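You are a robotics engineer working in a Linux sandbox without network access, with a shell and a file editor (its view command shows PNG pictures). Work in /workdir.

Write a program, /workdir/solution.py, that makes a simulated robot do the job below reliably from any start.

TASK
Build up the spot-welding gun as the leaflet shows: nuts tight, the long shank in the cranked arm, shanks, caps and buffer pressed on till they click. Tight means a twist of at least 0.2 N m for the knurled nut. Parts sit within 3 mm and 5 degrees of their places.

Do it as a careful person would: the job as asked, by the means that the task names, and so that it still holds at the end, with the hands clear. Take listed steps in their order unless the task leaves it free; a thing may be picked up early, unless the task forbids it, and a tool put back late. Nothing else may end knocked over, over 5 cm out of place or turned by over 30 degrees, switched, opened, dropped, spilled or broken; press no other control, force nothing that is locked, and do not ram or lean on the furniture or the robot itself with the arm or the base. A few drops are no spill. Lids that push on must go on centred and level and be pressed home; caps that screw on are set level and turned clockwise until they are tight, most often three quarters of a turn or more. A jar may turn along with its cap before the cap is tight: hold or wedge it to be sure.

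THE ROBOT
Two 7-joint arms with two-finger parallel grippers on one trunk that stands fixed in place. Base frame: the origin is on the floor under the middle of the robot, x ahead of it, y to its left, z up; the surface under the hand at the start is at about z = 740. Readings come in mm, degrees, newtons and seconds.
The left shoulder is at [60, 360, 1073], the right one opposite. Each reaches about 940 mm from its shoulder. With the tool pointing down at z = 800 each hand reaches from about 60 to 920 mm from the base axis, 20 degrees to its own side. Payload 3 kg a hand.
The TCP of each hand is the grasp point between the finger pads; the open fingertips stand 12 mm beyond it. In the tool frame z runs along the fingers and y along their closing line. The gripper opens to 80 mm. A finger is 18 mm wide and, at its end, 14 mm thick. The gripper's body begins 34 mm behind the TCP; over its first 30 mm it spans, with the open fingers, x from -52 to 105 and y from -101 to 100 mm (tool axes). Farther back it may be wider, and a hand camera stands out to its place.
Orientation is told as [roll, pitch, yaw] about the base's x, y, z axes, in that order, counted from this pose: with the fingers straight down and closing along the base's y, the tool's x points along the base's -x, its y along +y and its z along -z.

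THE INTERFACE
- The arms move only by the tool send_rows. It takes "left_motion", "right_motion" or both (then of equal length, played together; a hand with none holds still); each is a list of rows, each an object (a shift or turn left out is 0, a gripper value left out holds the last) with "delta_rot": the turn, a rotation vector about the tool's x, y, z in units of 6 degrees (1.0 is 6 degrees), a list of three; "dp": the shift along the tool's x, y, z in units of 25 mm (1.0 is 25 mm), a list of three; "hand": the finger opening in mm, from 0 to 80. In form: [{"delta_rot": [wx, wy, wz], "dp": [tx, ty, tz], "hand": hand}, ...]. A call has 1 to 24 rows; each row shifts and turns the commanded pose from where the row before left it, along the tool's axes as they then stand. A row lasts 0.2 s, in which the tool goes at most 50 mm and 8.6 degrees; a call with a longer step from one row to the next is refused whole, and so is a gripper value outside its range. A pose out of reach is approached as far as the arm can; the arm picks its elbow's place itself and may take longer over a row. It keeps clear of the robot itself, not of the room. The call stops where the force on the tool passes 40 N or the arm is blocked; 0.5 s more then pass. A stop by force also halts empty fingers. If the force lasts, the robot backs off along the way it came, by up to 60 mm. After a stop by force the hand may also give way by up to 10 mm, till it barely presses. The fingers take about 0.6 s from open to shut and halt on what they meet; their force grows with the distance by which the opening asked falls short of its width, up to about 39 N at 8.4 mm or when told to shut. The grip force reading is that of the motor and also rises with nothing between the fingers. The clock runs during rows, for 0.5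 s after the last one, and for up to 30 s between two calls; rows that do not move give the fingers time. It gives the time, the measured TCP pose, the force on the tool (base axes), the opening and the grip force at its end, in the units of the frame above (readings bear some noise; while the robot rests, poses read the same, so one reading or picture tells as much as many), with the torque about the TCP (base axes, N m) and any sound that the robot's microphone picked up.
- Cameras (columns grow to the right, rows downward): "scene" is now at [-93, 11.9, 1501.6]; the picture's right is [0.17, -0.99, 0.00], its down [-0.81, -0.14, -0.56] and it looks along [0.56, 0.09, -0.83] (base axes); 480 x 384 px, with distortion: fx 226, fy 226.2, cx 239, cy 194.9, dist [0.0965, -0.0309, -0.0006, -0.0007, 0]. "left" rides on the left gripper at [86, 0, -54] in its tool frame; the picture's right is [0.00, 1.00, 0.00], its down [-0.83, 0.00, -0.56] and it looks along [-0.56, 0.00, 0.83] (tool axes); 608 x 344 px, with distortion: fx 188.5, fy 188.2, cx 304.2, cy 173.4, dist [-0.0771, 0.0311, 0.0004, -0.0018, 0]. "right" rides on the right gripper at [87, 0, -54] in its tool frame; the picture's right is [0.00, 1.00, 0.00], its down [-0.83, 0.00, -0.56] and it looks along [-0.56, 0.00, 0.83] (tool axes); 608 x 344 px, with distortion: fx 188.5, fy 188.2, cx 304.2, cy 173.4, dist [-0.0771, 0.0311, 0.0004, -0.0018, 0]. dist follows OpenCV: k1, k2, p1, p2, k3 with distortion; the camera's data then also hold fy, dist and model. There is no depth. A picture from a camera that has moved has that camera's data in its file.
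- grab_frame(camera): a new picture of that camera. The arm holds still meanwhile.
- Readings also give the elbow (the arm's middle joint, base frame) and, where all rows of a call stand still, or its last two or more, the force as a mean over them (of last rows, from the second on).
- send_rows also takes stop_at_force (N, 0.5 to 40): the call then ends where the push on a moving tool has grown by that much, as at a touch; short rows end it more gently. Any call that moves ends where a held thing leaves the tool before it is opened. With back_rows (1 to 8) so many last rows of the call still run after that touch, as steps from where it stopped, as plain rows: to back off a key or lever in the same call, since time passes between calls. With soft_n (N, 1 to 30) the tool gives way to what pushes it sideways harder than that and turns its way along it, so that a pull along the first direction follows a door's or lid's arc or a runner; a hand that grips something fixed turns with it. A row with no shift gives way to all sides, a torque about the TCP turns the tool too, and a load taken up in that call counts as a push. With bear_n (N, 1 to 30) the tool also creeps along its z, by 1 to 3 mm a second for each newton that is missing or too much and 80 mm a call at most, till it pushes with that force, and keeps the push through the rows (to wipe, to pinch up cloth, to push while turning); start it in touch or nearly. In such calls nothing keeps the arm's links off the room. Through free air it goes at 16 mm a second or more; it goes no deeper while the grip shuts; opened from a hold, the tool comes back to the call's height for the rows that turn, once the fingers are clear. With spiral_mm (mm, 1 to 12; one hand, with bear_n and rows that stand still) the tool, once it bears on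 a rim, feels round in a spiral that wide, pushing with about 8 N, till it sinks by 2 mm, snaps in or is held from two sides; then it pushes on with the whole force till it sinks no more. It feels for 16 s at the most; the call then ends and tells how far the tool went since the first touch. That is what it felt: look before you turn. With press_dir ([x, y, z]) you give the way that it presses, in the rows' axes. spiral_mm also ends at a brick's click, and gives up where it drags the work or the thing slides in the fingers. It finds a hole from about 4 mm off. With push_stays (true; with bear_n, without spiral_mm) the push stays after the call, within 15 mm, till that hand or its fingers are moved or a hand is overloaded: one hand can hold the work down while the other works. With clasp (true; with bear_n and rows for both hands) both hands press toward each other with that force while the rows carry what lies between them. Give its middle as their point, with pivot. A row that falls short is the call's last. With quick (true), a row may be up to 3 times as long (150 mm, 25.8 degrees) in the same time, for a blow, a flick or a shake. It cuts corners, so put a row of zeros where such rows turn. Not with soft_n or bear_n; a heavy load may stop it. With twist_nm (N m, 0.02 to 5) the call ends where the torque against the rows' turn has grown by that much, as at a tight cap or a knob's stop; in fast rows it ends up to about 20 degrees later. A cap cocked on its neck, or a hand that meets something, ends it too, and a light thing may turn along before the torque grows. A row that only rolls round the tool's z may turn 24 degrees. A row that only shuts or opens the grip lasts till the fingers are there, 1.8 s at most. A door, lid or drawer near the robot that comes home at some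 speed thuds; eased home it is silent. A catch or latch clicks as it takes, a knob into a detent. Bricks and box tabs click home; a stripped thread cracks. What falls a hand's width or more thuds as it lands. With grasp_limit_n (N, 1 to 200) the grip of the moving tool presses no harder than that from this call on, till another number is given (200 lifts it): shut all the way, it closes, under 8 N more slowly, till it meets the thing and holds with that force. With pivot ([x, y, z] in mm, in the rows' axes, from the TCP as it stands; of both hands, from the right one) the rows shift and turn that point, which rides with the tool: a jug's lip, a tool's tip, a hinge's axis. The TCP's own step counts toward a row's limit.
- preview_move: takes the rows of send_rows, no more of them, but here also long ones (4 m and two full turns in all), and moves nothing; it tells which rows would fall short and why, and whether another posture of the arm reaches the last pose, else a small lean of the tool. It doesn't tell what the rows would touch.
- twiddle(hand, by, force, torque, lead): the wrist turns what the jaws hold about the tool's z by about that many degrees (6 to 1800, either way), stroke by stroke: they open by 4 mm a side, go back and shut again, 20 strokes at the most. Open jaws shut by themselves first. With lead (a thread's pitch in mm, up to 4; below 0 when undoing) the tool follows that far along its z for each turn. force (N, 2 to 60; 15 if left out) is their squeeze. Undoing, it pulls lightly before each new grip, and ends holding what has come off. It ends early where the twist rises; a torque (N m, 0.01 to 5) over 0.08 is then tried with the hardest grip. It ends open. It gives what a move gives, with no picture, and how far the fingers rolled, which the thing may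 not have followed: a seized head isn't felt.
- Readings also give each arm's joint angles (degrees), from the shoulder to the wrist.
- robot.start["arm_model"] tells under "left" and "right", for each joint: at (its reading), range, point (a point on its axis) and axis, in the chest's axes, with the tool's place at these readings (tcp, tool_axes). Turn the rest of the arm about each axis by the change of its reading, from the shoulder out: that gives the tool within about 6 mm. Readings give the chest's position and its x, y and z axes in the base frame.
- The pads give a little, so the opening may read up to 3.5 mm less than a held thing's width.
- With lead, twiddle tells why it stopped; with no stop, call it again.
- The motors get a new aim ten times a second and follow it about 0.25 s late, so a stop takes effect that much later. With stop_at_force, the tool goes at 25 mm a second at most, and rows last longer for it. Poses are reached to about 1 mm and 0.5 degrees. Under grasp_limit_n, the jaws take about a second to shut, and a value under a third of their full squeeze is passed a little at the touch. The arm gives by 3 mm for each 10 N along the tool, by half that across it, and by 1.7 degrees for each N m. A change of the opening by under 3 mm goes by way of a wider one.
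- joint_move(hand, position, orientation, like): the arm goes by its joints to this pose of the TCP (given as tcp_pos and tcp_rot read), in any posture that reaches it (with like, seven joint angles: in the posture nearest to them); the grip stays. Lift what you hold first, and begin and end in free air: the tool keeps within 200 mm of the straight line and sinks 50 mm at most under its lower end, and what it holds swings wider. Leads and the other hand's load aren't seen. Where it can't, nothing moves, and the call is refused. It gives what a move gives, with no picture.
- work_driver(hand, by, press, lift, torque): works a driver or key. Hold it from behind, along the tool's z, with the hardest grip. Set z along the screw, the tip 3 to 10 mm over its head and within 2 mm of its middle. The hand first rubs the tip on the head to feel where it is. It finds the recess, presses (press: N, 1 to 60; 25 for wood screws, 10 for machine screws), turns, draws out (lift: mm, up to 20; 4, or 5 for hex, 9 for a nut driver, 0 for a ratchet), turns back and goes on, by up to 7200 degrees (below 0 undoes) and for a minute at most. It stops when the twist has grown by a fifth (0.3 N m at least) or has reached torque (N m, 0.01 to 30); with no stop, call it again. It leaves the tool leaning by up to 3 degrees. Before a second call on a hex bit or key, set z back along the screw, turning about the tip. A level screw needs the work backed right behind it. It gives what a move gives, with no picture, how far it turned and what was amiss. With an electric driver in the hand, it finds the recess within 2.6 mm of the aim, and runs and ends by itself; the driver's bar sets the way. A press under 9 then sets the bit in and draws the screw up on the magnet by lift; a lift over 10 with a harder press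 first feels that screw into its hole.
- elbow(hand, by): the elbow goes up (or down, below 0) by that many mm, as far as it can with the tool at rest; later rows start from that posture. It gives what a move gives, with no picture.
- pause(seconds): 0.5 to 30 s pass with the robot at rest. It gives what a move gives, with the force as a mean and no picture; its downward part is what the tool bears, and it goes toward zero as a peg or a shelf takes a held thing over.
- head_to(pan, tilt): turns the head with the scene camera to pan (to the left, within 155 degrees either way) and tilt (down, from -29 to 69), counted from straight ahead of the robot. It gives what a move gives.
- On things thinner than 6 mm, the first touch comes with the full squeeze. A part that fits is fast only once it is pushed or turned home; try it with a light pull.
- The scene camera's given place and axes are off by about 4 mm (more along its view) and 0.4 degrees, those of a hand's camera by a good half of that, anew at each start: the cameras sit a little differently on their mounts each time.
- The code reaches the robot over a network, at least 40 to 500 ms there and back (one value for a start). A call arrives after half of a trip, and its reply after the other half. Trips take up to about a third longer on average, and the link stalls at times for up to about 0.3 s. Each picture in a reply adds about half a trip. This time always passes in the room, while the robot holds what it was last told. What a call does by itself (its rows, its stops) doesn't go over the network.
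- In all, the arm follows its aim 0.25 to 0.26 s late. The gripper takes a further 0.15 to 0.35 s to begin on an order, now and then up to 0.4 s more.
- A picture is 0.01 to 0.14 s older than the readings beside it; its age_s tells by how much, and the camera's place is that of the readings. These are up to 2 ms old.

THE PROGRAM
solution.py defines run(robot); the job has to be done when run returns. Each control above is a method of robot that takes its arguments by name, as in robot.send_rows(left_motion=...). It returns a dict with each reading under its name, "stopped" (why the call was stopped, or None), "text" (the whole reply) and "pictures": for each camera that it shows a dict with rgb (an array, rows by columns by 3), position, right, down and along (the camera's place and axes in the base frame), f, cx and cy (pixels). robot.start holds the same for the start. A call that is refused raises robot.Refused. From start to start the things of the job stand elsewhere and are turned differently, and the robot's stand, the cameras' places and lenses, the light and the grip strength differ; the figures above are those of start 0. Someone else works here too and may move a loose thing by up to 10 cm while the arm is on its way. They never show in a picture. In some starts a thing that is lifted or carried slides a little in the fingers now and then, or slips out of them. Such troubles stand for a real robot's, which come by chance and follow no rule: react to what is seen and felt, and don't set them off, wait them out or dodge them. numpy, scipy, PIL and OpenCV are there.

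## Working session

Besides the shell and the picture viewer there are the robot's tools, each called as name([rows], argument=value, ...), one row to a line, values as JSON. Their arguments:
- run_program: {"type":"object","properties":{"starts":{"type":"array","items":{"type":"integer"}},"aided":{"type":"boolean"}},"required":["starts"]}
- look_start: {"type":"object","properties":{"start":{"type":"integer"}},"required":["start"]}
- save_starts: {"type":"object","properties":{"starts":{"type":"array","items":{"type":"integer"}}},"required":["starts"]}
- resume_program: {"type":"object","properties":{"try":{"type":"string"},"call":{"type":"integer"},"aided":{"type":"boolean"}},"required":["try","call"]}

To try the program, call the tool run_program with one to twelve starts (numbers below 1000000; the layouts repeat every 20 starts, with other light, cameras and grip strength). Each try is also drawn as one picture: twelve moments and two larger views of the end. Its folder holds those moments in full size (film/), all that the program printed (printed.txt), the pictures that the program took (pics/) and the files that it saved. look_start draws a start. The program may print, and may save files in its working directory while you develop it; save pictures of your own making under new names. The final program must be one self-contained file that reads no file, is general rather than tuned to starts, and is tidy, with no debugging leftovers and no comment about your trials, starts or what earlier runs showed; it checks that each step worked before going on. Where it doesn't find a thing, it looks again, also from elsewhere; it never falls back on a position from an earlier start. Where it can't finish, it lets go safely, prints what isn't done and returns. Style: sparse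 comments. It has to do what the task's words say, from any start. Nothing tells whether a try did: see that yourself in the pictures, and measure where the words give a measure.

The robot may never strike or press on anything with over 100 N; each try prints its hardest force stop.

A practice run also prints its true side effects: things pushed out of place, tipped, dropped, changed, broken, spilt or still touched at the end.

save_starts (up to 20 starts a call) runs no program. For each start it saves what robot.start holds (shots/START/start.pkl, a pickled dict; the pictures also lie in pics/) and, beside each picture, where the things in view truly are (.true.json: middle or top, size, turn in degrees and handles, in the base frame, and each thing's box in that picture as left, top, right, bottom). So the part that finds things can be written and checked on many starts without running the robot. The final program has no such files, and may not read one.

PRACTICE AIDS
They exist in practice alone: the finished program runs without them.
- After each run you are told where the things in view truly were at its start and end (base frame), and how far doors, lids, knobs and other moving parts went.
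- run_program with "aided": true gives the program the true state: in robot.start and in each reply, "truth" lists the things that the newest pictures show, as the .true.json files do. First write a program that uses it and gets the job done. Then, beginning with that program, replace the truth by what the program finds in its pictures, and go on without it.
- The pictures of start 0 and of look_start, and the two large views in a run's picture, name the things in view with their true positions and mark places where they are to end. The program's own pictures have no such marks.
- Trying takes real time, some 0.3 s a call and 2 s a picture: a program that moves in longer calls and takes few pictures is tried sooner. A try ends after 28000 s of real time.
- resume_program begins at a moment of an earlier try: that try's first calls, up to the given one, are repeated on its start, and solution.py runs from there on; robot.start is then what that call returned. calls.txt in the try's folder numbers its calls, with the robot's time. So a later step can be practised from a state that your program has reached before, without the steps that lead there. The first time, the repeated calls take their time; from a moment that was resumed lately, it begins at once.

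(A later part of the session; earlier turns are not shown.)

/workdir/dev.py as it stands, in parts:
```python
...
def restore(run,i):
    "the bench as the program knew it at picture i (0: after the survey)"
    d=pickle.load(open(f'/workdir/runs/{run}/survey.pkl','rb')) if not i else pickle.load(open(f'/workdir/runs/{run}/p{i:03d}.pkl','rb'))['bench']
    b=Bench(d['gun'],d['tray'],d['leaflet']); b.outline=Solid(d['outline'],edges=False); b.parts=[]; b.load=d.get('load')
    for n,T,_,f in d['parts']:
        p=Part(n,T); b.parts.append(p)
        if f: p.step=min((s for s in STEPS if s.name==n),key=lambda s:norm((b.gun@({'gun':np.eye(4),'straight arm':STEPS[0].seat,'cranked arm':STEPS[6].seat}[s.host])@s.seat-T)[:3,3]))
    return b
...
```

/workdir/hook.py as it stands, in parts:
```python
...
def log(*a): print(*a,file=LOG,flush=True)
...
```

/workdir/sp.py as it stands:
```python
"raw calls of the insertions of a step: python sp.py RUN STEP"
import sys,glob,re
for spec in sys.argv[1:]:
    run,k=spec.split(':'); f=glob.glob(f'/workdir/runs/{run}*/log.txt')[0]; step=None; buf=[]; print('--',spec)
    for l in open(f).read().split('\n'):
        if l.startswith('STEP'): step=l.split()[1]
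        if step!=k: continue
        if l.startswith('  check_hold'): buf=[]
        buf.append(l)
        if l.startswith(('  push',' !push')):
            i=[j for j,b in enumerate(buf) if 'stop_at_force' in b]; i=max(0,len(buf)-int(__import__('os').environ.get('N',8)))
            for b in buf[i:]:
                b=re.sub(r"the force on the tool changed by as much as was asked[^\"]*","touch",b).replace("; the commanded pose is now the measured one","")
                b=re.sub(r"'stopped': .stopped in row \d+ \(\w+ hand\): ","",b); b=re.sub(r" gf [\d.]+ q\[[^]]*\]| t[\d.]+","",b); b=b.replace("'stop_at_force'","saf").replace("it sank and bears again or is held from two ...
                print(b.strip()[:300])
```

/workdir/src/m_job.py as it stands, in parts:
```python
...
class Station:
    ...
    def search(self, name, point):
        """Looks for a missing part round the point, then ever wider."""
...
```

View /workdir/start0/pics/000_left.png

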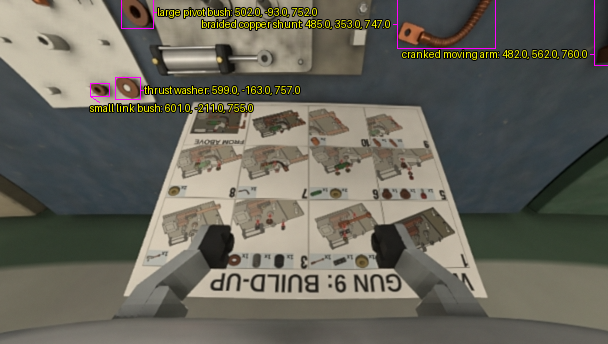

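View /workdir/runs/012_start17/film.png

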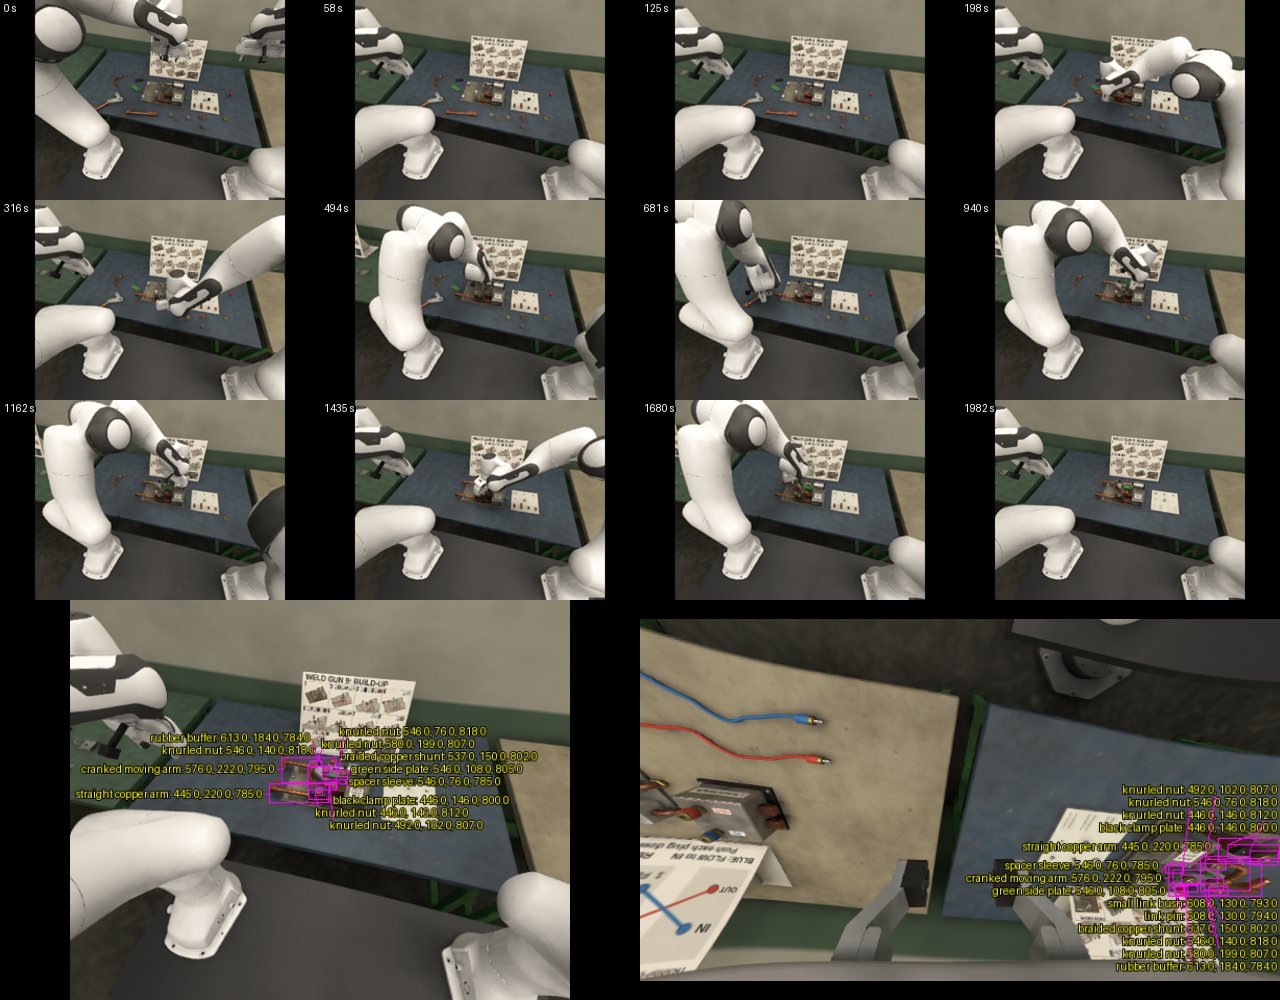

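```bash
cd /workdir; ls runs/012_start17 | grep -v '^p[0-9]'; cat runs/012_start17/printed.txt; cat fake.py; cat tl.py
```

```text
calls.txt
film
film.png
items.pkl
log.txt
pics
printed.txt
scene3.pkl
solution.py
survey.pkl
Stopped: the hands cannot get at the cap. Not fitted: cap.
"a crude stand-in for the robot, to try the program's logic offline: python fake.py START [fault=step ...]"
from dry import *
import os
COL={'bench':(61,70,80),'steel':(120,120,120),'white':(215,215,215),'silver':(165,165,165),'grey':(105,105,105),'black':(30,30,30),'copper':(149,100,74),'brass':(139,120,66),'red':(136,50,50),'green':(55,90,56),None:(45,45,45)}
BOR={'nut':[(0,0,4.9)],'washer':[(0,0,6.8)],'sleeve':[(0,0,6.6)],'large bush':[(0,0,6.4)],'small bush':[(0,0,4.5)],'side plate':[(-32,0,6.5),(32,0,6.5)],'cranked arm':[(0,0,9.6),(8,62,6.5)],'shunt':[(0,0,4.8),(-97.7,85.9,4.8)],'clamp plate':[(-22,0,3.8),(0,0,5),(22,0,3.8)],'straight arm':[(-22,0,3.8),(0,0,5),(22,0,3.8)]}
BOR={id(SHAPES[k]):v for k,v in BOR.items()}
class Fake:
    class Refused(Exception): pass
    def __init__(s,k,faults):
        s.b,_=bench_for(k); s.start=pickle.load(open(f'/workdir/shots/{k}/start.pkl','rb')); s.state={a:b for a,b in s.start.items() if a!='pictures'}
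        s.T={a.name:a.pose for a in fake_arms(k)}; s.held={}; s.faults=faults; s.turned=0; s.k=0; s.rays={}; s.cam={}; s.rng=np.random.default_rng(k)
        for n in s.T:
            v=View(s.start['pictures'][n]); s.cam[n]=inv(s.T[n])@v.T
    def seat(s): return s.b.seat(STEPS[s.k])
    def over(s,P):
        if s.k>19: return None
        l=(inv(s.seat())@P)[:3,3]
        if STEPS[s.k].name in TWO_WAY|ROUND or 1: return l[2] if norm(l[:2])<3 and -9<l[2]<STEPS[s.k].slide+1 else None
    def drop(s,p,d=(0,0,0)):
        t=angle_between(p.pose[:3,2],Z); r=min(RESTS.get(p.name,(0,)),key=lambda r:abs(r-t))
        if p.name in ROUND: p.pose=shift(p.centre*(1,1,0)+(0,0,740)+d)@standing(p.name,(r,heading(p.pose[:3,2])+90))
        else: p.pose=on_bench(p.shape,at(*(p.pose[:3,3]+d),heading(p.pose[:3,0])))
    def fault(s,n):
        if s.faults.get(n)==s.k: s.faults.pop(n); print('FAULT',n); return True
    def send_rows(s,left_motion=None,right_motion=None,**o):
        h='left' if left_motion else 'right'; rows=left_motion or right_motion; stop=heard=None; assert 0<len(rows)<25
        for r in rows:
            d,w=25*np.array(r['dp']),6*np.array(r['delta_rot'])
            if norm(d)>50 or norm(w)>(24 if norm(w[:2])<1e-3 and norm(d)<1e-3 else 8.6): raise s.Refused(f'row {d} {w}')
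        if 'spiral_mm' in o: rows=[{'dp':np.array(o['press_dir']),'delta_rot':[0,0,0]}]*2
        for r in rows:
            d,w=25*np.array(r['dp']),6*np.array(r['delta_rot']); A=s.T[h]; B=A@shift(d)@turn(w); n=int(norm(d))+1; s.state['clock']+=0.2
            for i in range(n):
                T=between(A,B,(i+1)/n); p,H=s.held.get(h,(None,None))
                if p and norm(d)+norm(w)>0.01:
                    z,z0=s.over(T@H),s.over(p.pose); st=STEPS[min(s.k,19)]
                    if z is not None and z0 is not None and z<z0-0.01 and 'twist_nm' not in o and z<(THREAD-s.turned/288 if st.fixing=='screw' else 3 if st.fixing=='click' and 'bear_n' not in o else 0):
                        stop='touch'; heard='snap' if st.fixing=='click' and 'bear_n' in o else None; break
                    if apply(T@H,p.shape.points)[:,2].min()<min(739.8,p.floor-0.01): stop='touch'; break
                    if 'twist_nm' in o:
                        if s.turned>2150+(25 if o['twist_nm']>.2 else 0): stop='twist'; s.turned+=1000*(o['twist_nm']>.2); break
                        s.turned+=w[2]/n
                    p.pose=T@H
                    if T[2,3]>800 and norm(p.centre[:2]-apply(s.b.gun,(0,-20,0))[:2])>210 and norm(d[:2])>5:
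                        if s.fault('drop'): s.drop(p,(-15,10,0)); del s.held[h]; s.state[h+'_finger_gap']=0; stop='left'; s.T[h]=T; break
                    if T[2,3]>800 and norm(d[:2])>5 and s.fault('slide'): s.held[h]=p,shift(0,0,4)@H
                elif not p and s.state[h+'_finger_gap']<5:
                    tip=apply(T,(0,5,12)); q=[q for q in s.b.loose() if q.shape.distance(apply(inv(q.pose),[tip-(0,0,1.5 if 'bear_n' in o else 0)]))[0]<0]
                    if q and 'bear_n' in o: q[0].pose=shift((T-s.T[h])[:3,3])@q[0].pose
                    elif q and T[2,3]<s.T[h][2,3]: stop='touch'; break
                s.T[h]=T
            if stop: break
            if 'hand' in r:
                g=r['hand']; p,H=s.held.get(h,(None,None)); T=s.T[h]
                if p and g>s.state[h+'_finger_gap']+1:
                    del s.held[h]; z=s.over(p.pose); st=STEPS[s.k]
                    if z is None: s.drop(p)
                    elif st.fixing=='screw' and s.turned<3000: p.pose=s.seat()@shift(0,0,THREAD-s.turned/288)
                    else:
                        p.pose=s.seat(); p.step=st; s.k+=1; s.turned=0
                        if s.fault('move'):
                            for q in s.b.loose(STEPS[s.k].name)[:1]: q.pose=shift(-75,-30,0)@q.pose; q.pose=on_bench(q.shape,q.pose,748) if q.floor>742 else q.pose
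                if h not in s.held:
                    s.state[h+'_finger_gap']=g
                    for q in s.b.loose():
                        for pt,_,wd,_,_ in HOLDS[q.name]:
                            l=apply(inv(T)@q.pose,pt)
                            if h not in s.held and g<wd and abs(l[0])<4 and abs(l[1])<4 and -2<l[2]<13:
                                q.pose=shift(-l[1]*T[:3,1]*(1,1,0))@q.pose; s.held[h]=q,inv(T)@q.pose; s.state[h+'_finger_gap']=wd-0.8
        T=s.T[h]; s.state['clock']=round(s.state['clock']+0.8,1); s.state[h+'_tcp_pos']=T[:3,3].round(1).tolist()
        s.state[h+'_tcp_rot']=Rotation.from_matrix(T[:3,:3]@DOWN[:3,:3].T).as_euler('xyz',True).round(2).tolist()
        if stop: s.T[h]=shift(s.state[h+'_tcp_pos']); s.T[h][:3,:3]=Rotation.from_euler('xyz',s.state[h+'_tcp_rot'],degrees=True).as_matrix()@DOWN[:3,:3]
        return {**s.state,'stopped':stop,'heard':heard}
    def elbow(s,**k): return {**s.state,'stopped':None}
    def grab_frame(s,camera):
        pic=dict(s.start['pictures'][camera]); v=View(pic); things=s.b.things()
        if camera!='scene':
            v.T=s.T[camera]@s.cam[camera]; things=things+[(hand_shape(round(s.state[camera+'_finger_gap'])+1),s.T[camera])]
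            pic.update(position=v.T[:3,3].tolist(),right=v.T[:3,0],down=v.T[:3,1],along=v.T[:3,2])
        if camera not in s.rays: s.rays[camera]=lens_rays(tuple(2*v.size),tuple(2*v.f),tuple(2*v.c+0.5),tuple(v.dist))
        rays=s.rays[camera]; W=rays@v.T[:3,:3].T; depth=(740-v.eye[2])/np.minimum(W[:,2],-.01); P=v.eye+W*depth[:,None]
        lo,hi=s.b.outline.points.min(0),s.b.outline.points.max(0); img=np.where(((P>lo)&(P<hi)).all(1)[:,None],np.array(COL['bench'],'f4'),np.float32(50))
        for shape,T in things:
            S=inv(T)@v.T; c=apply(inv(S),shape.centre); near=np.flatnonzero(rays@c>np.sqrt(max(c@c-shape.radius**2,0))-1e3*(norm(c)<shape.radius)); R=rays[near]@S[:3,:3].T
            for so in shape.solids:
                e=so.entry(S[:3,3],R); k=np.flatnonzero(e<depth[near]); Q=S[:3,3]+R[k]*e[k,None]
                N=so.planes[(so.planes[:,:3]@Q.T+so.planes[:,3:]).argmax(0),:3]; sh=0.75+0.25*(N@T[:3,:3].T@(0.3,0.4,1))
                for x,y,r in BOR.get(id(shape),[]): sh[(norm(Q[:,:2]-(x,y))<r)&(abs(N[:,2])>.9)]*=0.5
                depth[near[k]]=e[k]; img[near[k]]=sh[:,None]*COL['white' if shape is LEAFLET else so.paint]
        pic['rgb']=img.reshape(v.size[1],v.size[0],3).astype(np.uint8)
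        return {'pictures':{camera:pic}}
if __name__=='__main__':
    k=int(sys.argv[1]); r=Fake(k,{a.split('=')[0]:int(a.split('=')[1]) for a in sys.argv[2:]}); d=f'runs/f{k}'; os.system(f'rm -rf {d}'); os.makedirs(d); os.chdir(d)
    ns={}; exec(compile(''.join(open(f).read() for f in sorted(glob.glob('/workdir/src/[a-y]_*.py'))+['/workdir/hook.py']),'/workdir/solution.py','exec'),ns); ns['run'](r); print('fitted',r.k)
import json,cv2,numpy as np,glob,pickle
def load(path):
    p=json.load(open(path.replace('.png','.json')))
    for k in ('position','right','down','along','dist'): p[k]=np.array(p[k],float)
    p['rgb']=cv2.imread(path)[:,:,::-1].copy()
    return p
def Rc(p):
    R=np.array([p['right'],p['down'],p['along']]); u,_,v=np.linalg.svd(R); return u@v
def K(p): return np.array([[p['f'],0,p['cx']],[0,p['fy'],p['cy']],[0,0,1.]])
def ray(p,uv):
    uv=np.array(uv,float).reshape(-1,1,2)
    n=cv2.undistortPointsIter(uv,K(p),p['dist'],None,None,(3,50,1e-9)).reshape(-1,2)
    d=np.c_[n,np.ones(len(n))]@Rc(p)
    return d/np.linalg.norm(d,axis=1)[:,None]
def onz(p,uv,z):
    d=ray(p,uv); return p['position']+d*((z-p['position'][2])/d[:,2])[:,None]
def proj(p,X):
    X=np.asarray(X,float); c=(X-p['position'])@Rc(p).T
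    x=c[...,0]/c[...,2]; y=c[...,1]/c[...,2]; k1,k2,p1,p2,k3=p['dist']
    r2=x*x+y*y; g=1+r2*(k1+r2*(k2+r2*k3))
    return np.stack([p['f']*(x*g+2*p1*x*y+p2*(r2+2*x*x))+p['cx'],p['fy']*(y*g+p1*(r2+2*y*y)+2*p2*x*y)+p['cy']],-1)
def tri(obs):
    A=np.zeros((3,3));b=np.zeros(3)
    for p,uv in obs:
        d=ray(p,uv)[0];M=np.eye(3)-np.outer(d,d);A+=M;b+=M@p['position']
    X=np.linalg.solve(A,b)
    return X,[float(np.linalg.norm(proj(p,X)-uv)) for p,uv in obs]
def plane_view(p,o,ex,ey,w,h,s):
    "o: point at top-left, ex right, ey down, size in mm, s px/mm"
    u,v=np.meshgrid(np.arange(int(w*s))/s,np.arange(int(h*s))/s)
    X=np.array(o)+u[...,None]*np.array(ex)+v[...,None]*np.array(ey)
    m=proj(p,X).astype(np.float32)
    m[((X-p['position'])@p['along'])<5]=-10
    return cv2.remap(p['rgb'],m[...,0],m[...,1],cv2.INTER_CUBIC)
def save(name,rgb): cv2.imwrite(name,np.ascontiguousarray(rgb[:,:,::-1]))
def pk(run,i): return pickle.load(open(f'runs/{run}/p{i:03d}.pkl','rb'))
def sheet(ims,cols,name,labels=None):
    h=max(i.shape[0] for i in ims); w=max(i.shape[1] for i in ims); out=[]
    for k,i in enumerate(ims):
        o=np.zeros((h,w,3),np.uint8); o[:i.shape[0],:i.shape[1]]=i
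        if labels is not None: cv2.putText(o,str(labels[k]),(4,16),0,0.55,(255,255,0),2)
        out.append(o)
    while len(out)%cols: out.append(np.zeros((h,w,3),np.uint8))
    save(name,np.vstack([np.hstack(out[i:i+cols]) for i in range(0,len(out),cols)]))
def zoom(rgb,s,box=None):
    if box: rgb=rgb[box[1]:box[3],box[0]:box[2]]
    return cv2.resize(rgb,None,fx=s,fy=s,interpolation=cv2.INTER_CUBIC)
def grid(im,x0,y0,s,sx=1,sy=1,step=10):
    "label axes: value at col c is x0+sx*c/s"
    im=im.copy(); o=im.copy(); h,w=im.shape[:2]
    for k in range(-200,200):
        v=k*step
        c=int(round((v-x0)*sx*s)); r=int(round((v-y0)*sy*s))
        if 0<=c<w: cv2.line(o,(c,0),(c,h),(0,255,255),1); cv2.putText(im,str(v),(c+1,10),0,0.35,(255,255,0),1);cv2.putText(o,str(v),(c+1,10),0,0.35,(255,255,0),1)
        if 0<=r<h: cv2.line(o,(0,r),(w,r),(0,255,255),1); cv2.putText(im,str(v),(1,r-1),0,0.35,(255,255,0),1);cv2.putText(o,str(v),(1,r-1),0,0.35,(255,255,0),1)
    return cv2.addWeighted(im,0.75,o,0.25,0)
def gam(im,g=0.7): return (255*(im/255.)**g).astype(np.uint8)
```

```bash
cd /workdir; grep -h END runs/012*/log.txt; N=22 python sp.py 012_start17:16 012_start17:17 012_start17:18 012_start17:19 | cut -c1-260
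```

```text
END calls 926 pics 145 sim 1932.8 real 3066 cpu 209 MB 308
END calls 821 pics 155 sim 1568.4 real 2259 cpu 213 MB 411
END calls 843 pics 91 sim 1381.2 real 1939 cpu 114 MB 360
END calls 423 pics 59 sim 795.4 real 1180 cpu 90 MB 317
END calls 300 pics 47 sim 540.8 real 854 cpu 70 MB 364
END calls 1036 pics 136 sim 1981.4 real 2770 cpu 131 MB 330
END calls 900 pics 141 sim 1874.5 real 2371 cpu 191 MB 363
END calls 557 pics 92 sim 1073.4 real 1651 cpu 105 MB 310
-- 012_start17:16
check_hold p104 q0.71 off [-0.1 0.1 0.0] 0.6
[909] l 1  [493.2 312.1 806.0] r[0.0 -0.1 -0.2] F[0.4 -0.6 -0.3] M[-0.01 0.04 0.0] gap 14.8
[910] l 5 {saf: 5} [494.3 312.1 793.7] r[0.0 -0.1 -0.2] F[-0.3 1.2 -0.8] M[0.01 -0.01 -0.01] gap 14.8
[911] l 1  [494.3 312.3 794.1] r[-0.1 0.4 -0.2] F[0.7 -0.8 -1.8] M[-0.01 -0.01 0.0] gap 14.8
[912] l 4 {saf: 5} [490.0 313.5 794.0] r[0.0 -0.1 -0.2] F[-0.1 0.9 -1.2] M[0.01 0.01 -0.01] gap 14.8
[913] l 4 {saf: 5} [486.6 312.5 794.9] r[0.0 -0.1 -0.2] F[-0.9 -0.7 -0.1] M[0.01 -0.02 -0.02] gap 14.8
[914] l 4 {saf: 5} [484.6 313.5 794.7] r[0.0 0.0 -0.3] F[0.9 2.9 0.0] M[0.02 -0.04 -0.05] gap 14.8 {touch"}
[915] l 4 {saf: 5} [484.2 313.7 794.8] r[0.0 -0.1 -0.3] F[0.0 1.7 0.5] M[0.01 0.03 -0.05] gap 14.8 {touch"}
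[916] l 3 {'bear_n': 25 'spiral_mm': 3} [465.1 315.3 795.8] r[-0.1 -1.4 0.5] F[0.5 1.2 1.2] M[0.01 0.06 0.04] gap 14.9 {sank' 'the left tool went since the first touch': '[-18.4 1.6 1.0]' 'heard': 'snap'}
push calls 5 at [-2.1 -4.9 0.9] drop 0 pecks 1 spirals 1 snap pitch 1
-- 012_start17:17
check_hold p108 q0.70 off [-0.0 -0.0 0.1] -0.4
[932] l 1  [532.0 313.0 803.5] r[0.1 0.0 -1.8] F[-0.4 0.2 -0.8] M[-0.02 0.02 0.0] gap 15.1
[933] l 6 {saf: 5} [532.7 313.1 792.2] r[0.1 0.0 -1.7] F[0.6 -0.5 -1.3] M[-0.01 -0.02 0.02] gap 15.1
[934] l 4 {saf: 5} [536.8 312.9 791.5] r[0.1 0.1 -1.7] F[0.2 0.5 -0.9] M[0.02 0.0 0.05] gap 15.1
[935] l 4 {saf: 5} [539.1 312.9 791.9] r[-0.3 -0.1 -1.7] F[-0.7 0.0 -0.4] M[0.01 0.01 0.01] gap 15.1
[936] l 4 {saf: 5} [542.9 313.7 792.1] r[-0.3 -0.1 -1.7] F[0.0 -0.3 0.0] M[-0.01 -0.05 0.03] gap 15.1
[937] l 4 {saf: 5} [547.6 314.4 791.9] r[0.1 0.0 -1.7] F[0.3 -0.7 -1.2] M[0.01 -0.01 -0.01] gap 15.1
[938] l 4 {saf: 5} [552.1 313.7 792.0] r[0.2 0.2 -1.3] F[0.2 2.9 -2.4] M[0.0 0.04 0.06] gap 15.1
[939] l 3 {saf: 5} [556.0 314.0 791.8] r[0.2 0.1 -1.4] F[-0.8 2.1 0.2] M[0.0 -0.02 0.02] gap 15.1
[940] l 3 {saf: 5} [557.2 314.3 792.0] r[0.1 0.1 -1.6] F[2.4 2.0 -0.3] M[0.0 0.05 0.07] gap 15.1 {touch" 'heard': 'snap'}
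push calls 7 at [-1.5 0.3 -0.1] drop 0 pecks 1 spirals 0 snap pitch 0
-- 012_start17:18
check_hold p112 q0.59 off [0.3 -0.1 0.1] 0.4
[956] l 1  [495.5 314.2 803.3] r[0.0 -0.4 0.9] F[-0.6 0.4 0.1] M[0.02 0.0 0.02] gap 15.1
[957] l 6 {saf: 5} [496.2 313.5 791.1] r[0.0 -0.3 0.9] F[-0.2 -0.5 -0.8] M[-0.02 0.0 -0.01] gap 15.1
[958] l 1  [497.4 314.2 792.2] r[0.0 -0.4 0.9] F[0.2 -0.6 -0.3] M[0.03 0.02 -0.01] gap 15.1
[959] l 3 {saf: 5} [492.9 314.2 791.7] r[-0.1 0.1 1.5] F[-0.4 0.2 -0.1] M[0.0 -0.02 0.0] gap 15.1
[960] l 4 {saf: 5} [489.5 315.8 792.4] r[-0.1 0.1 1.0] F[0.0 -0.7 -0.4] M[0.01 0.01 -0.01] gap 15.1
[961] l 4 {saf: 5} [485.2 314.9 793.1] r[-0.1 0.1 0.9] F[-0.4 0.3 -0.1] M[0.02 -0.03 -0.02] gap 15.1
[962] l 4 {saf: 5} [484.1 314.9 792.9] r[-0.1 0.1 1.0] F[-0.5 3.1 0.3] M[0.03 -0.02 -0.04] gap 15.1 {touch"}
[963] l 3 {'bear_n': 25 'spiral_mm': 3} [478.7 315.8 793.5] r[-1.1 -2.5 1.5] F[2.7 -0.2 0.9] M[0.01 -0.02 -0.02] gap 15.0 {sank' 'the left tool went since the first touch': '[-2.9 0.9 0.4]'}
[964] l 10 {saf: 32} [477.6 316.0 793.9] r[-1.2 -3.7 1.8] F[32.5 -0.8 -9.6] M[-0.03 -0.25 0.08] gap 15.0 {'heard': 'snap'}
push calls 6 at [-1.2 -2.1 1.1] drop 0 pecks 1 spirals 1 snap pitch 4
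check_hold p126 q0.46 off [0.7 0.3 0.1] 3.5
[1000] l 1  [498.0 313.8 805.3] r[0.0 10.0 -4.1] F[0.3 -0.1 -1.4] M[0.03 -0.02 0.01] gap 14.9
[1001] l 5 {saf: 5} [498.0 314.3 793.2] r[0.0 10.0 -4.0] F[-0.2 0.3 -0.7] M[-0.04 0.02 0.02] gap 14.9
[1002] l 4 {saf: 5} [493.5 314.5 791.6] r[0.0 10.0 -4.0] F[-1.0 0.7 0.1] M[-0.03 0.0 -0.02] gap 14.9
[1003] l 4 {saf: 5} [489.8 314.7 793.8] r[0.0 10.0 -4.0] F[-0.5 -0.2 -0.2] M[0.0 -0.02 -0.04] gap 14.9
[1004] l 4 {saf: 5} [485.8 315.3 793.3] r[0.0 10.0 -4.0] F[0.1 0.2 0.7] M[0.01 0.02 0.0] gap 14.9
[1005] l 4 {saf: 5} [483.8 314.1 793.0] r[0.0 10.0 -4.0] F[0.4 0.1 -0.9] M[0.01 0.01 -0.02] gap 14.9 {touch" 'heard': 'pop'}
[1006] l 4 {saf: 5} [482.4 315.2 793.2] r[0.0 10.0 -4.0] F[2.0 0.0 -0.5] M[0.02 -0.03 0.08] gap 14.9 {touch" 'heard': 'snap'}
[1007] l 3 {saf: 5} [482.1 313.7 793.2] r[-0.1 10.0 -3.8] F[1.8 -2.6 -0.2] M[-0.06 0.01 0.15] gap 14.9 {touch" 'heard': 'snap pop'}
push calls 6 at [0.6 0.3 0.4] drop 0 pecks 1 spirals 0 popsnapsnap, pop pitch 10
-- 012_start17:19
```

```bash
cd /workdir; python - <<'E'
import glob,re
for f in sorted(glob.glob('runs/01[12]*/log.txt')):
    L=open(f).read().split('\n'); step=None; n=0; last=None
    print('==',f.split('/')[1], 'takes',sum(l.startswith('  take gap') for l in L))
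    for i,l in enumerate(L):
        if l.startswith('STEP'): step=l.split(' t')[0]
        if l.startswith('  take gap'): last=i
        if l.startswith('    [') and ('leaves' in l or 'left the' in l or 'slipp' in l or 'held thing' in l):
            m=re.search(r't([\d.]+) (\[[^]]*\])',l); p=[x for x in L[:last][::-1] if x.startswith('    [') and 'pic' not in x][0]; m0=re.search(r't([\d.]+) (\[[^]]*\])',p)
            rv=[x for x in L[i:i+120] if x.startswith(' !review')][:1]
            print(step,'from',m0.group(2),'at',m.group(2),'|',rv and re.sub(r'.*found','',rv[0])[:150])
        if l.startswith(' !hold'): print('     ',step,l[:110])
E
```

```text
== 011_start0 takes 10
STEP 5 sleeve from [337.3 -249.4 764.4] at [338.7 -248.2 842.0] |  ['sleeve [335.1 -245.4 754.8] t0'] missing []
      STEP 6 cranked arm  !hold True [-0.5 -0.1 4.2] [-0.1 4.0 0.0]
STEP 8 small bush from [602.0 -211.0 768.1] at [557.8 69.7 839.8] |  ['small bush [603.4 6.9 746.8] t180'] missing []
== 011_start1 takes 13
      STEP 0 straight arm  !hold True [-1.3 -0.3 3.7] [-0.1 -0.7 -0.2]
      STEP 2 nut  !hold True [-0.3 0.3 1.7] [0.0 1.1 -0.0]
STEP 2 nut from [546.5 195.1 820.9] at [545.9 195.7 862.9] |  ['nut [546.0 195.7 812.6] t0'] missing []
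STEP 2 nut from [546.6 194.8 820.9] at [546.7 195.2 863.6] |  ['nut [546.0 195.6 812.7] t0'] missing []
STEP 2 nut from [546.3 195.6 821.6] at [547.3 194.3 867.4] |  ['nut [545.8 195.5 812.7] t0'] missing []
STEP 2 nut from [548.1 195.6 820.5] at [548.8 196.1 864.7] |  ['nut [545.5 195.3 812.4] t0'] missing []
STEP 2 nut from [546.5 194.9 820.9] at [544.6 195.7 860.4] |  ['nut [545.8 195.6 812.6] t0'] missing []
STEP 2 nut from [546.3 195.9 821.7] at [545.5 196.5 860.0] |  ['nut [545.8 195.3 812.6] t0'] missing []
STEP 2 nut from [546.0 196.0 821.2] at [546.0 196.9 865.1] |  ['nut [545.6 195.4 812.5] t0'] missing []
STEP 2 nut from [546.1 195.9 821.6] at [545.7 195.3 864.1] |  ['nut [545.9 195.5 812.7] t0'] missing []
== 011_start4 takes 21
      STEP 6 cranked arm  !hold False [0.0 0.0 0.0] [0.0 0.0 0.0]
STEP 6 cranked arm from [686.2 615.9 755.9] at [686.3 616.1 969.1] |  ['cranked arm [705.5 584.6 760.5] t0'] missing ['cap']
STEP 11 nut from [488.5 -117.5 756.3] at [487.7 -117.8 875.6] |  ['nut [497.0 -120.3 752.4] t89'] missing ['cap']
== 011_start6 takes 11
      STEP 6 cranked arm  !hold True [-2.2 -0.1 9.6] [-0.3 10.9 -0.1]
== 012_start12 takes 22
      STEP 0 straight arm  !hold False [0.0 0.0 0.0] [0.0 0.0 0.0]  <T[-3.6 -7.9 -21.3] t44 y10>
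      STEP 9 pin  !hold True [-0.0 -0.0 -1.9] [0.1 0.5 -0.0]  <T[-2.8 -2.0 2.6] t19>
      STEP 9 pin  !hold True [2.4 0.1 -1.0] [-0.1 9.2 0.0]  <T[2.7 1.3 1.0] t15>
== 012_start13 takes 15
      STEP 9 pin  !hold True [-1.4 -0.1 0.5] [-0.1 -3.8 0.0]  <T[-2.7 0.6 -0.2] t1>
STEP 12 nut from [466.8 -233.0 755.3] at [558.5 41.8 857.7] |  [] missing ['nut']
STEP 12 nut from [475.3 -73.3 756.2] at [564.1 33.6 863.0] |  ['nut [620.0 54.3 772.8] t89 <T[-1.0 1.7 -0.8] t90>'] missing ['nut']
== 012_start14 takes 15
      STEP 2 nut  !hold True [-1.4 0.4 -0.2] [-0.0 0.0 -0.0]  <T[0.3 -1.0 -1.3] t0>
      STEP 14 nut  !hold True [-1.2 0.2 -0.2] [-0.0 0.0 0.0]  <T[-1.2 2.8 0.0] t0>
== 012_start15 takes 7
      STEP 0 straight arm  !hold True [-1.0 -0.1 3.3] [-0.0 -0.8 0.1]  <T[-0.2 1.0 3.0] t3 y0>
      STEP 3 buffer  !hold False [0.0 0.0 0.0] [0.0 0.0 0.0]  <T[-2.5 -1.3 14.8] t1>
== 012_start16 takes 6
STEP 0 straight arm from [351.5 199.5 755.9] at [492.2 159.2 861.5] |  ['straight arm [379.8 204.6 750.4] t0 <T[1.2 2.4 -0.4] t0 y0>'] missing []
STEP 4 washer from [637.3 -163.1 767.3] at [593.8 88.7 862.6] |  ['washer [621.3 45.6 763.9] t0 <T[0.7 1.4 -1.9] t180>'] missing []
== 012_start17 takes 21
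      STEP 6 cranked arm  !hold False [0.0 0.0 0.0] [0.0 0.0 0.0]  <T[-7.9 -9.9 -38.7] t44 y11>
STEP 16 short shank from [467.9 -111.9 765.4] at [466.5 315.6 824.0] |  [] missing ['cap']
== 012_start18 takes 19
      STEP 6 cranked arm  !hold False [0.0 0.0 0.0] [0.0 0.0 0.0]  <T[-3.5 -4.8 -32.6] t34 y5>
      STEP 6 cranked arm  !hold True [-0.5 0.1 5.7] [-0.4 6.0 -0.2]  <T[-0.1 0.9 -1.8] t7 y-0>
      STEP 7 large bush  !hold True [-1.0 0.2 1.2] [-0.2 -3.0 -0.0]  <T[-1.7 -0.4 1.2] t3>
STEP 12 nut from [383.6 -272.9 756.3] at [557.5 -37.2 849.9] |  [] missing ['nut']
      STEP 13 shunt  !hold True [1.0 0.3 -1.8] [0.1 -12.7 -0.2]  <T[-0.3 2.2 -5.5] t3 y6>
== 012_start19 takes 13
      STEP 1 clamp plate  !hold True [3.7 -0.1 3.6] [-0.2 16.6 0.1]  <T[-0.9 38.7 -18.9] t114 y1>
      STEP 6 cranked arm  !hold False [0.0 0.0 0.0] [0.0 0.0 0.0]  <T[-7.8 -9.8 -39.1] t43 y10>
```

```bash
cd /workdir; python - <<'E'
import glob,re
for f in sorted(glob.glob('runs/01[12]*/log.txt')):
    if '011_start1/' in f: continue
    L=open(f).read().split('\n'); step=None
    for i,l in enumerate(L):
        if l.startswith('STEP'): step=l.split(' t')[0]
        if l.startswith('    [') and ('leaves' in l or 'left the' in l or 'slipp' in l or 'held thing' in l):
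            print('==',f.split('/')[1],step)
            for x in L[i-2:i+1]: print(re.sub(r" q\[[^]]*\]","",x)[:330])
E
```

```text
== 011_start0 STEP 5 sleeve
  take gap 18.0/19.6
    [212] l 4  t381.7 [337.0 -249.9 842.0] r[0.0 0.0 -60.0] F[0.1 0.6 -0.2] M[0.0 0.02 -0.04] gap 0.0 gf 26.9 
    [213] l 10  t382.6 [338.7 -248.2 842.0] r[0.1 0.0 -59.6] F[1.2 -0.5 1.1] M[-0.11 0.03 -0.01] gap 0.0 gf 26.6 {'stopped': 'stopped in row 2 (left hand): the held thing left the tool; the commanded pose is now the measured one'}
== 011_start0 STEP 8 small bush
  take gap 18.6/20.0
    [301] r 4  t517.1 [601.5 -211.2 839.1] r[0.1 0.2 75.1] F[-0.3 -0.5 -0.2] M[0.01 -0.02 0.0] gap 18.6 gf 38.9 
    [302] r 10  t519.7 [557.8 69.7 839.8] r[0.2 0.6 46.2] F[-1.3 0.8 0.3] M[-0.03 -0.06 0.05] gap 0.0 gf 30.4 {'stopped': 'stopped in row 10 (right hand): the held thing left the tool; the commanded pose is now the measured one' 'heard': 'thud'}
== 011_start4 STEP 6 cranked arm
  take p57 q0.47 off [0.1 0.3 0.1] -0.2
  take gap 32.2/31.4
    [283] l 9  t496.4 [686.3 616.1 969.1] r[0.0 -0.1 91.7] F[-0.2 0.3 0.5] M[-0.02 -0.02 0.0] gap 0.0 gf 28.5 {'stopped': 'stopped in row 9 (left hand): the held thing left the tool; the commanded pose is now the measured one' 'heard': 'thud'}
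== 011_start4 STEP 11 nut
  take p86 q0.78 off [-0.3 1.3 -0.1] 0.0
  take gap 24.4/25.2
    [423] r 5  t719.6 [487.7 -117.8 875.6] r[0.1 0.0 90.1] F[-0.3 -1.0 1.2] M[-0.01 0.0 0.01] gap 0.2 gf 29.9 {'stopped': 'stopped in row 5 (right hand): the held thing left the tool; the commanded pose is now the measured one'}
== 012_start13 STEP 12 nut
 !bring failed gap 25.0
 !set_down
    [681] r 10  t1253.5 [558.5 41.8 857.7] r[0.5 -0.4 17.4] F[-0.7 0.6 0.0] M[-0.06 -0.02 -0.02] gap 0.2 gf 25.3 {'stopped': 'stopped in row 4 (right hand): the held thing left the tool; the commanded pose is now the measured one' 'heard': 'pop'}
== 012_start13 STEP 12 nut
 !bring failed gap 24.0
 !set_down
    [814] r 10  t1543.8 [564.1 33.6 863.0] r[0.2 -9.3 30.3] F[-1.5 0.1 1.2] M[-0.02 -0.13 0.01] gap 0.0 gf 23.7 {'stopped': 'stopped in row 4 (right hand): the held thing left the tool; the commanded pose is now the measured one'}
== 012_start16 STEP 0 straight arm
  take gap 15.8/16.0
    [55] r 4  t132.6 [351.8 200.3 841.6] r[0.0 0.1 87.1] F[0.3 1.0 -6.5] M[-0.03 0.03 0.01] gap 15.8 gf 23.2 
    [56] r 5  t134.5 [492.2 159.2 861.5] r[0.4 0.1 90.1] F[-0.3 -0.1 0.2] M[-0.03 0.02 0.0] gap 0.2 gf 17.5 {'stopped': 'stopped in row 5 (right hand): the held thing left the tool; the commanded pose is now the measured one'}
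== 012_start16 STEP 4 washer
  take gap 32.8/34.0
    [291] r 5  t519.6 [636.2 -164.2 873.8] r[0.2 0.2 30.1] F[0.2 -0.4 -0.6] M[0.02 0.0 -0.04] gap 32.8 gf 23.5 
    [292] r 9  t522.5 [593.8 88.7 862.6] r[0.2 0.4 45.1] F[-0.2 -0.2 -0.1] M[-0.02 0.01 -0.01] gap 0.0 gf 18.2 {'stopped': 'stopped in row 9 (right hand): the held thing left the tool; the commanded pose is now the measured one' 'heard': 'thud'}
== 012_start17 STEP 16 short shank
  push calls 5 at [-2.1 -4.9 0.9] drop 0 pecks 1 spirals 1 snap pitch 1
    [917] l 2  t1757.6 [464.2 315.5 795.8] r[-0.1 -1.4 0.5] F[-0.8 0.8 0.1] M[-0.03 0.0 0.0] gap 24.0 gf 4.1 
    [918] l 3  t1759.1 [466.5 315.6 824.0] r[0.0 -1.7 0.5] F[-0.4 -0.2 0.3] M[-0.01 -0.02 0.01] gap 22.6 gf 0.1 {'stopped': 'stopped in row 3 (left hand): the held thing left the tool; the commanded pose is now the measured one'}
== 012_start18 STEP 12 nut
  take gap 24.2/25.2
    [637] l 3  t1300.6 [383.1 -273.4 811.6] r[0.1 0.1 -59.8] F[0.3 0.2 -0.5] M[0.01 0.0 0.0] gap 24.2 gf 32.4 
    [638] l 12  t1303.4 [557.5 -37.2 849.9] r[0.2 -0.2 -39.3] F[1.6 2.4 0.0] M[-0.19 0.12 0.02] gap 0.0 gf 25.1 {'stopped': 'stopped in row 10 (left hand): the held thing left the tool; the commanded pose is now the measured one'}
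```

```bash
cd /workdir; python lg.py 012_start13 12 v | cut -c1-250 | head -48; python - <<'E'
from dev import *
b=restore('012_start13',0); print(b.gun, b.leaflet)
E
```

```text
STEP 12 nut t1217.0 pic98
 choose 0.2 fit R0/0 y15 nut [466.2 -233.1 747.5] t0 <T[-0.2 1.1 -0.5] t0> 3s
    [662] l 20  t1224.8 [310.4 542.5 1039.7] r[0.0 0.1 -9.8] F[0.0 -0.1 0.3] M[0.01 0.0 -0.03] gap 34.3 gf 0.0 q[-11 -46 -25 161 -20 64 -29] 
    [663] r 14  t1228.4 [467.4 -226.9 800.2] r[0.4 -0.2 14.8] F[-0.1 -0.1 0.8] M[0.01 -0.01 -0.02] gap 38.8 gf 0.0 q[18 15 0 150 1 15 2] 
    [664] pic 99 right
  approach p99 q0.75 off [0.7 -0.6 0.0] 0.0  <T[-1.0 1.6 -0.5] t0>
    [665] r 7 {'stop_at_force': 6} t1230.9 [467.6 -227.3 772.0] r[0.4 -0.2 14.8] F[0.4 -0.2 0.3] M[-0.02 -0.02 -0.02] gap 38.8 gf 0.1 q[18 20 0 149 1 10 2] 
    [666] r 1  t1231.8 [467.6 -227.3 772.1] r[0.4 -0.2 14.8] F[-0.5 -0.1 0.2] M[-0.02 0.01 0.02] gap 38.8 gf 0.1 q[18 20 0 149 1 10 2] 
    [667] r 1  t1232.7 [467.3 -231.6 773.5] r[-0.1 -0.1 15.4] F[0.8 -1.5 -0.8] M[0.05 0.02 0.02] gap 38.8 gf 0.1 q[18 20 0 149 0 11 2] 
    [668] r 1  t1233.5 [466.4 -231.5 773.5] r[-0.1 -0.2 14.8] F[-0.6 1.0 -0.2] M[-0.03 0.04 -0.01] gap 38.8 gf 0.1 q[18 20 -1 149 1 11 2] 
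    [669] r 1  t1234.4 [466.1 -233.1 773.5] r[-0.1 -0.2 14.8] F[0.2 -1.3 1.0] M[-0.02 -0.01 -0.01] gap 38.8 gf 0.1 q[18 20 -1 149 1 11 2] 
    [670] r 1  t1235.3 [466.1 -233.1 773.5] r[0.0 0.4 14.8] F[-0.8 -0.4 -0.2] M[-0.01 -0.02 0.01] gap 38.8 gf 0.1 q[18 20 0 149 1 11 2] 
    [671] r 1  t1236.2 [467.6 -231.9 773.6] r[0.0 0.4 15.3] F[-0.3 0.2 -0.2] M[0.01 0.02 0.02] gap 38.8 gf 0.1 q[18 20 0 149 1 12 2] 
    [672] r 1  t1237.1 [467.6 -232.8 773.6] r[-0.1 -0.2 15.3] F[-0.8 0.5 0.3] M[0.01 -0.02 -0.03] gap 38.8 gf 0.0 q[18 20 0 149 0 11 2] 
    [673] r 8 {'stop_at_force': 6} t1239.4 [466.8 -232.8 755.2] r[-0.1 -0.1 15.3] F[0.5 -0.5 1.1] M[-0.01 0.02 0.03] gap 38.8 gf 0.0 q[18 23 0 148 0 8 2] 
    [674] r 2  t1240.9 [466.8 -233.0 755.3] r[0.4 -0.2 15.3] F[-0.1 -0.3 -0.1] M[0.0 0.05 0.01] gap 25.0 gf 31.9 q[17 23 1 148 1 8 1] 
    [675] pic 100 right
  take p100 q0.63 off [-0.1 -0.1 0.0] 0.0  <T[-1.0 1.1 0.5] t1>
  take gap 25.0/25.2
    [676] r 4  t1242.9 [468.1 -234.2 838.4] r[0.4 -0.2 15.3] F[0.0 0.9 -1.6] M[0.0 0.0 -0.02] gap 25.0 gf 32.2 q[16 8 1 151 1 21 1] 
    [677] r 10  t1245.6 [647.1 27.5 864.4] r[-0.2 0.2 29.7] F[-1.5 -8.6 5.4] M[-0.13 0.03 0.0] gap 25.0 gf 31.8 q[29 41 6 89 -5 50 7] 
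    [678] pic 101 right
  register p101 [-0.2 -0.1 -0.3] 
  check_hold p101 q0.60 off [0.8 0.3 0.2] 0.0  <T[-1.9 0.5 1.3] t0>
    [679] r 1  t1247.3 [647.1 27.5 864.3] r[-0.1 0.1 30.2] F[-2.5 -8.7 6.7] M[-0.14 0.0 0.0] gap 25.0 gf 31.7 q[29 41 6 89 -5 50 6] 
    [680] r 6 {'stop_at_force': 5} t1248.7 [647.6 27.4 864.4] r[-0.2 0.0 30.2] F[-0.7 -4.5 0.7] M[0.03 0.01 -0.01] gap 25.0 gf 31.5 q[29 41 6 89 -5 50 6] {row 3 (right hand): touch"}
 !bring failed gap 25.0
 !set_down
    [681] r 10  t1253.5 [558.5 41.8 857.7] r[0.5 -0.4 17.4] F[-0.7 0.6 0.0] M[-0.06 -0.02 -0.02] gap 0.2 gf 25.3 q[34 32 5 107 -4 41 24] {row 4 (right hand): the held thing left the tool' 'heard': 'pop'}
 !travel failed right [449.3 25.2 777.6] [558.5 40.7 858.0] stopped in row 4 (right hand): the held thing left the tool
 !search nut [558.5 40.7 775.0]
    [682] r 4  t1255.1 [577.1 55.2 877.5] r[0.0 0.0 38.9] F[-0.6 0.7 0.0] M[0.01 -0.01 0.0] gap 79.7 gf 0.0 q[31 34 9 101 -7 46 4] 
    [683] pic 102 right
    [684] r 11  t1258.4 [550.2 61.5 877.4] r[0.0 0.0 113.9] F[0.4 -0.2 0.3] M[0.01 0.02 0.01] gap 79.7 gf 0.0 q[20 33 23 105 -18 46 -62] 
    [685] pic 103 right
    [686] r 20  t1263.5 [578.0 26.8 877.6] r[0.1 0.3 -36.3] F[0.0 -0.6 0.2] M[0.0 -0.01 -0.03] gap 79.7 gf 0.0 q[40 31 -4 105 3 44 71] 
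    [687] pic 104 right
 !review 3 last p104 forgot [] found [] missing ['nut']
    [688] r 22  t1272.0 [311.9 -540.5 1040.1] r[0.0 0.2 9.8] F[-0.5 -0.2 -0.7] M[0.03 0.04 0.01] gap 79.7 gf 0.0 q[-6 -48 -28 161 -23 65 -26] 
    [689] l 22  t1277.1 [669.0 27.8 897.3] r[-0.5 0.2 -99.5] F[-0.5 0.1 0.7] M[-0.03 0.02 0.01] gap 79.5 gf 0.1 q[32 37 -4 92 3 52 -73] 
    [690] pic 105 left
    [691] l 7  t1279.7 [602.9 135.5 896.5] r[0.0 0.0 -57.6] F[0.6 0.0 0.0] M[0.04 0.0 -0.02] gap 79.5 gf 0.1 q[37 21 -15 119 8 41 -40] 
    [692] pic 106 left
    [693] l 5  t1281.9 [485.5 99.9 895.4] r[-0.1 0.1 -31.2] F[-0.2 0.3 -0.2] M[0.02 0.04 0.0] gap 79.5 gf 0.1 q[48 9 -16 138 4 34 -3] 
    [694] pic 107 left
    [695] l 5  t1284.0 [488.7 -22.5 896.7] r[0.0 0.3 -6.7] F[0.0 0.2 0.5] M[-0.01 0.02 0.02] gap 79.5 gf 0.1 q[57 19 -16 122 8 40 29] 
    [696] pic 108 left
    [697] l 7  t1286.5 [609.0 -52.0 897.2] r[0.2 -0.1 33.8] F[0.3 -0.8 0.4] M[0.02 0.01 -0.02] gap 79.5 gf 0.0 q[54 37 -21 94 16 52 62] 
[[  0.     1.     0.   646.54]
 [ -1.     0.     0.    88.24]
 [  0.     0.     1.   739.82]
 [  0.     0.     0.     1.  ]] [[ -0.     1.     0.   799.91]
 [ -1.    -0.     0.   147.71]
 [  0.     0.     1.   740.  ]
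 [  0.     0.     0.     1.  ]]
```

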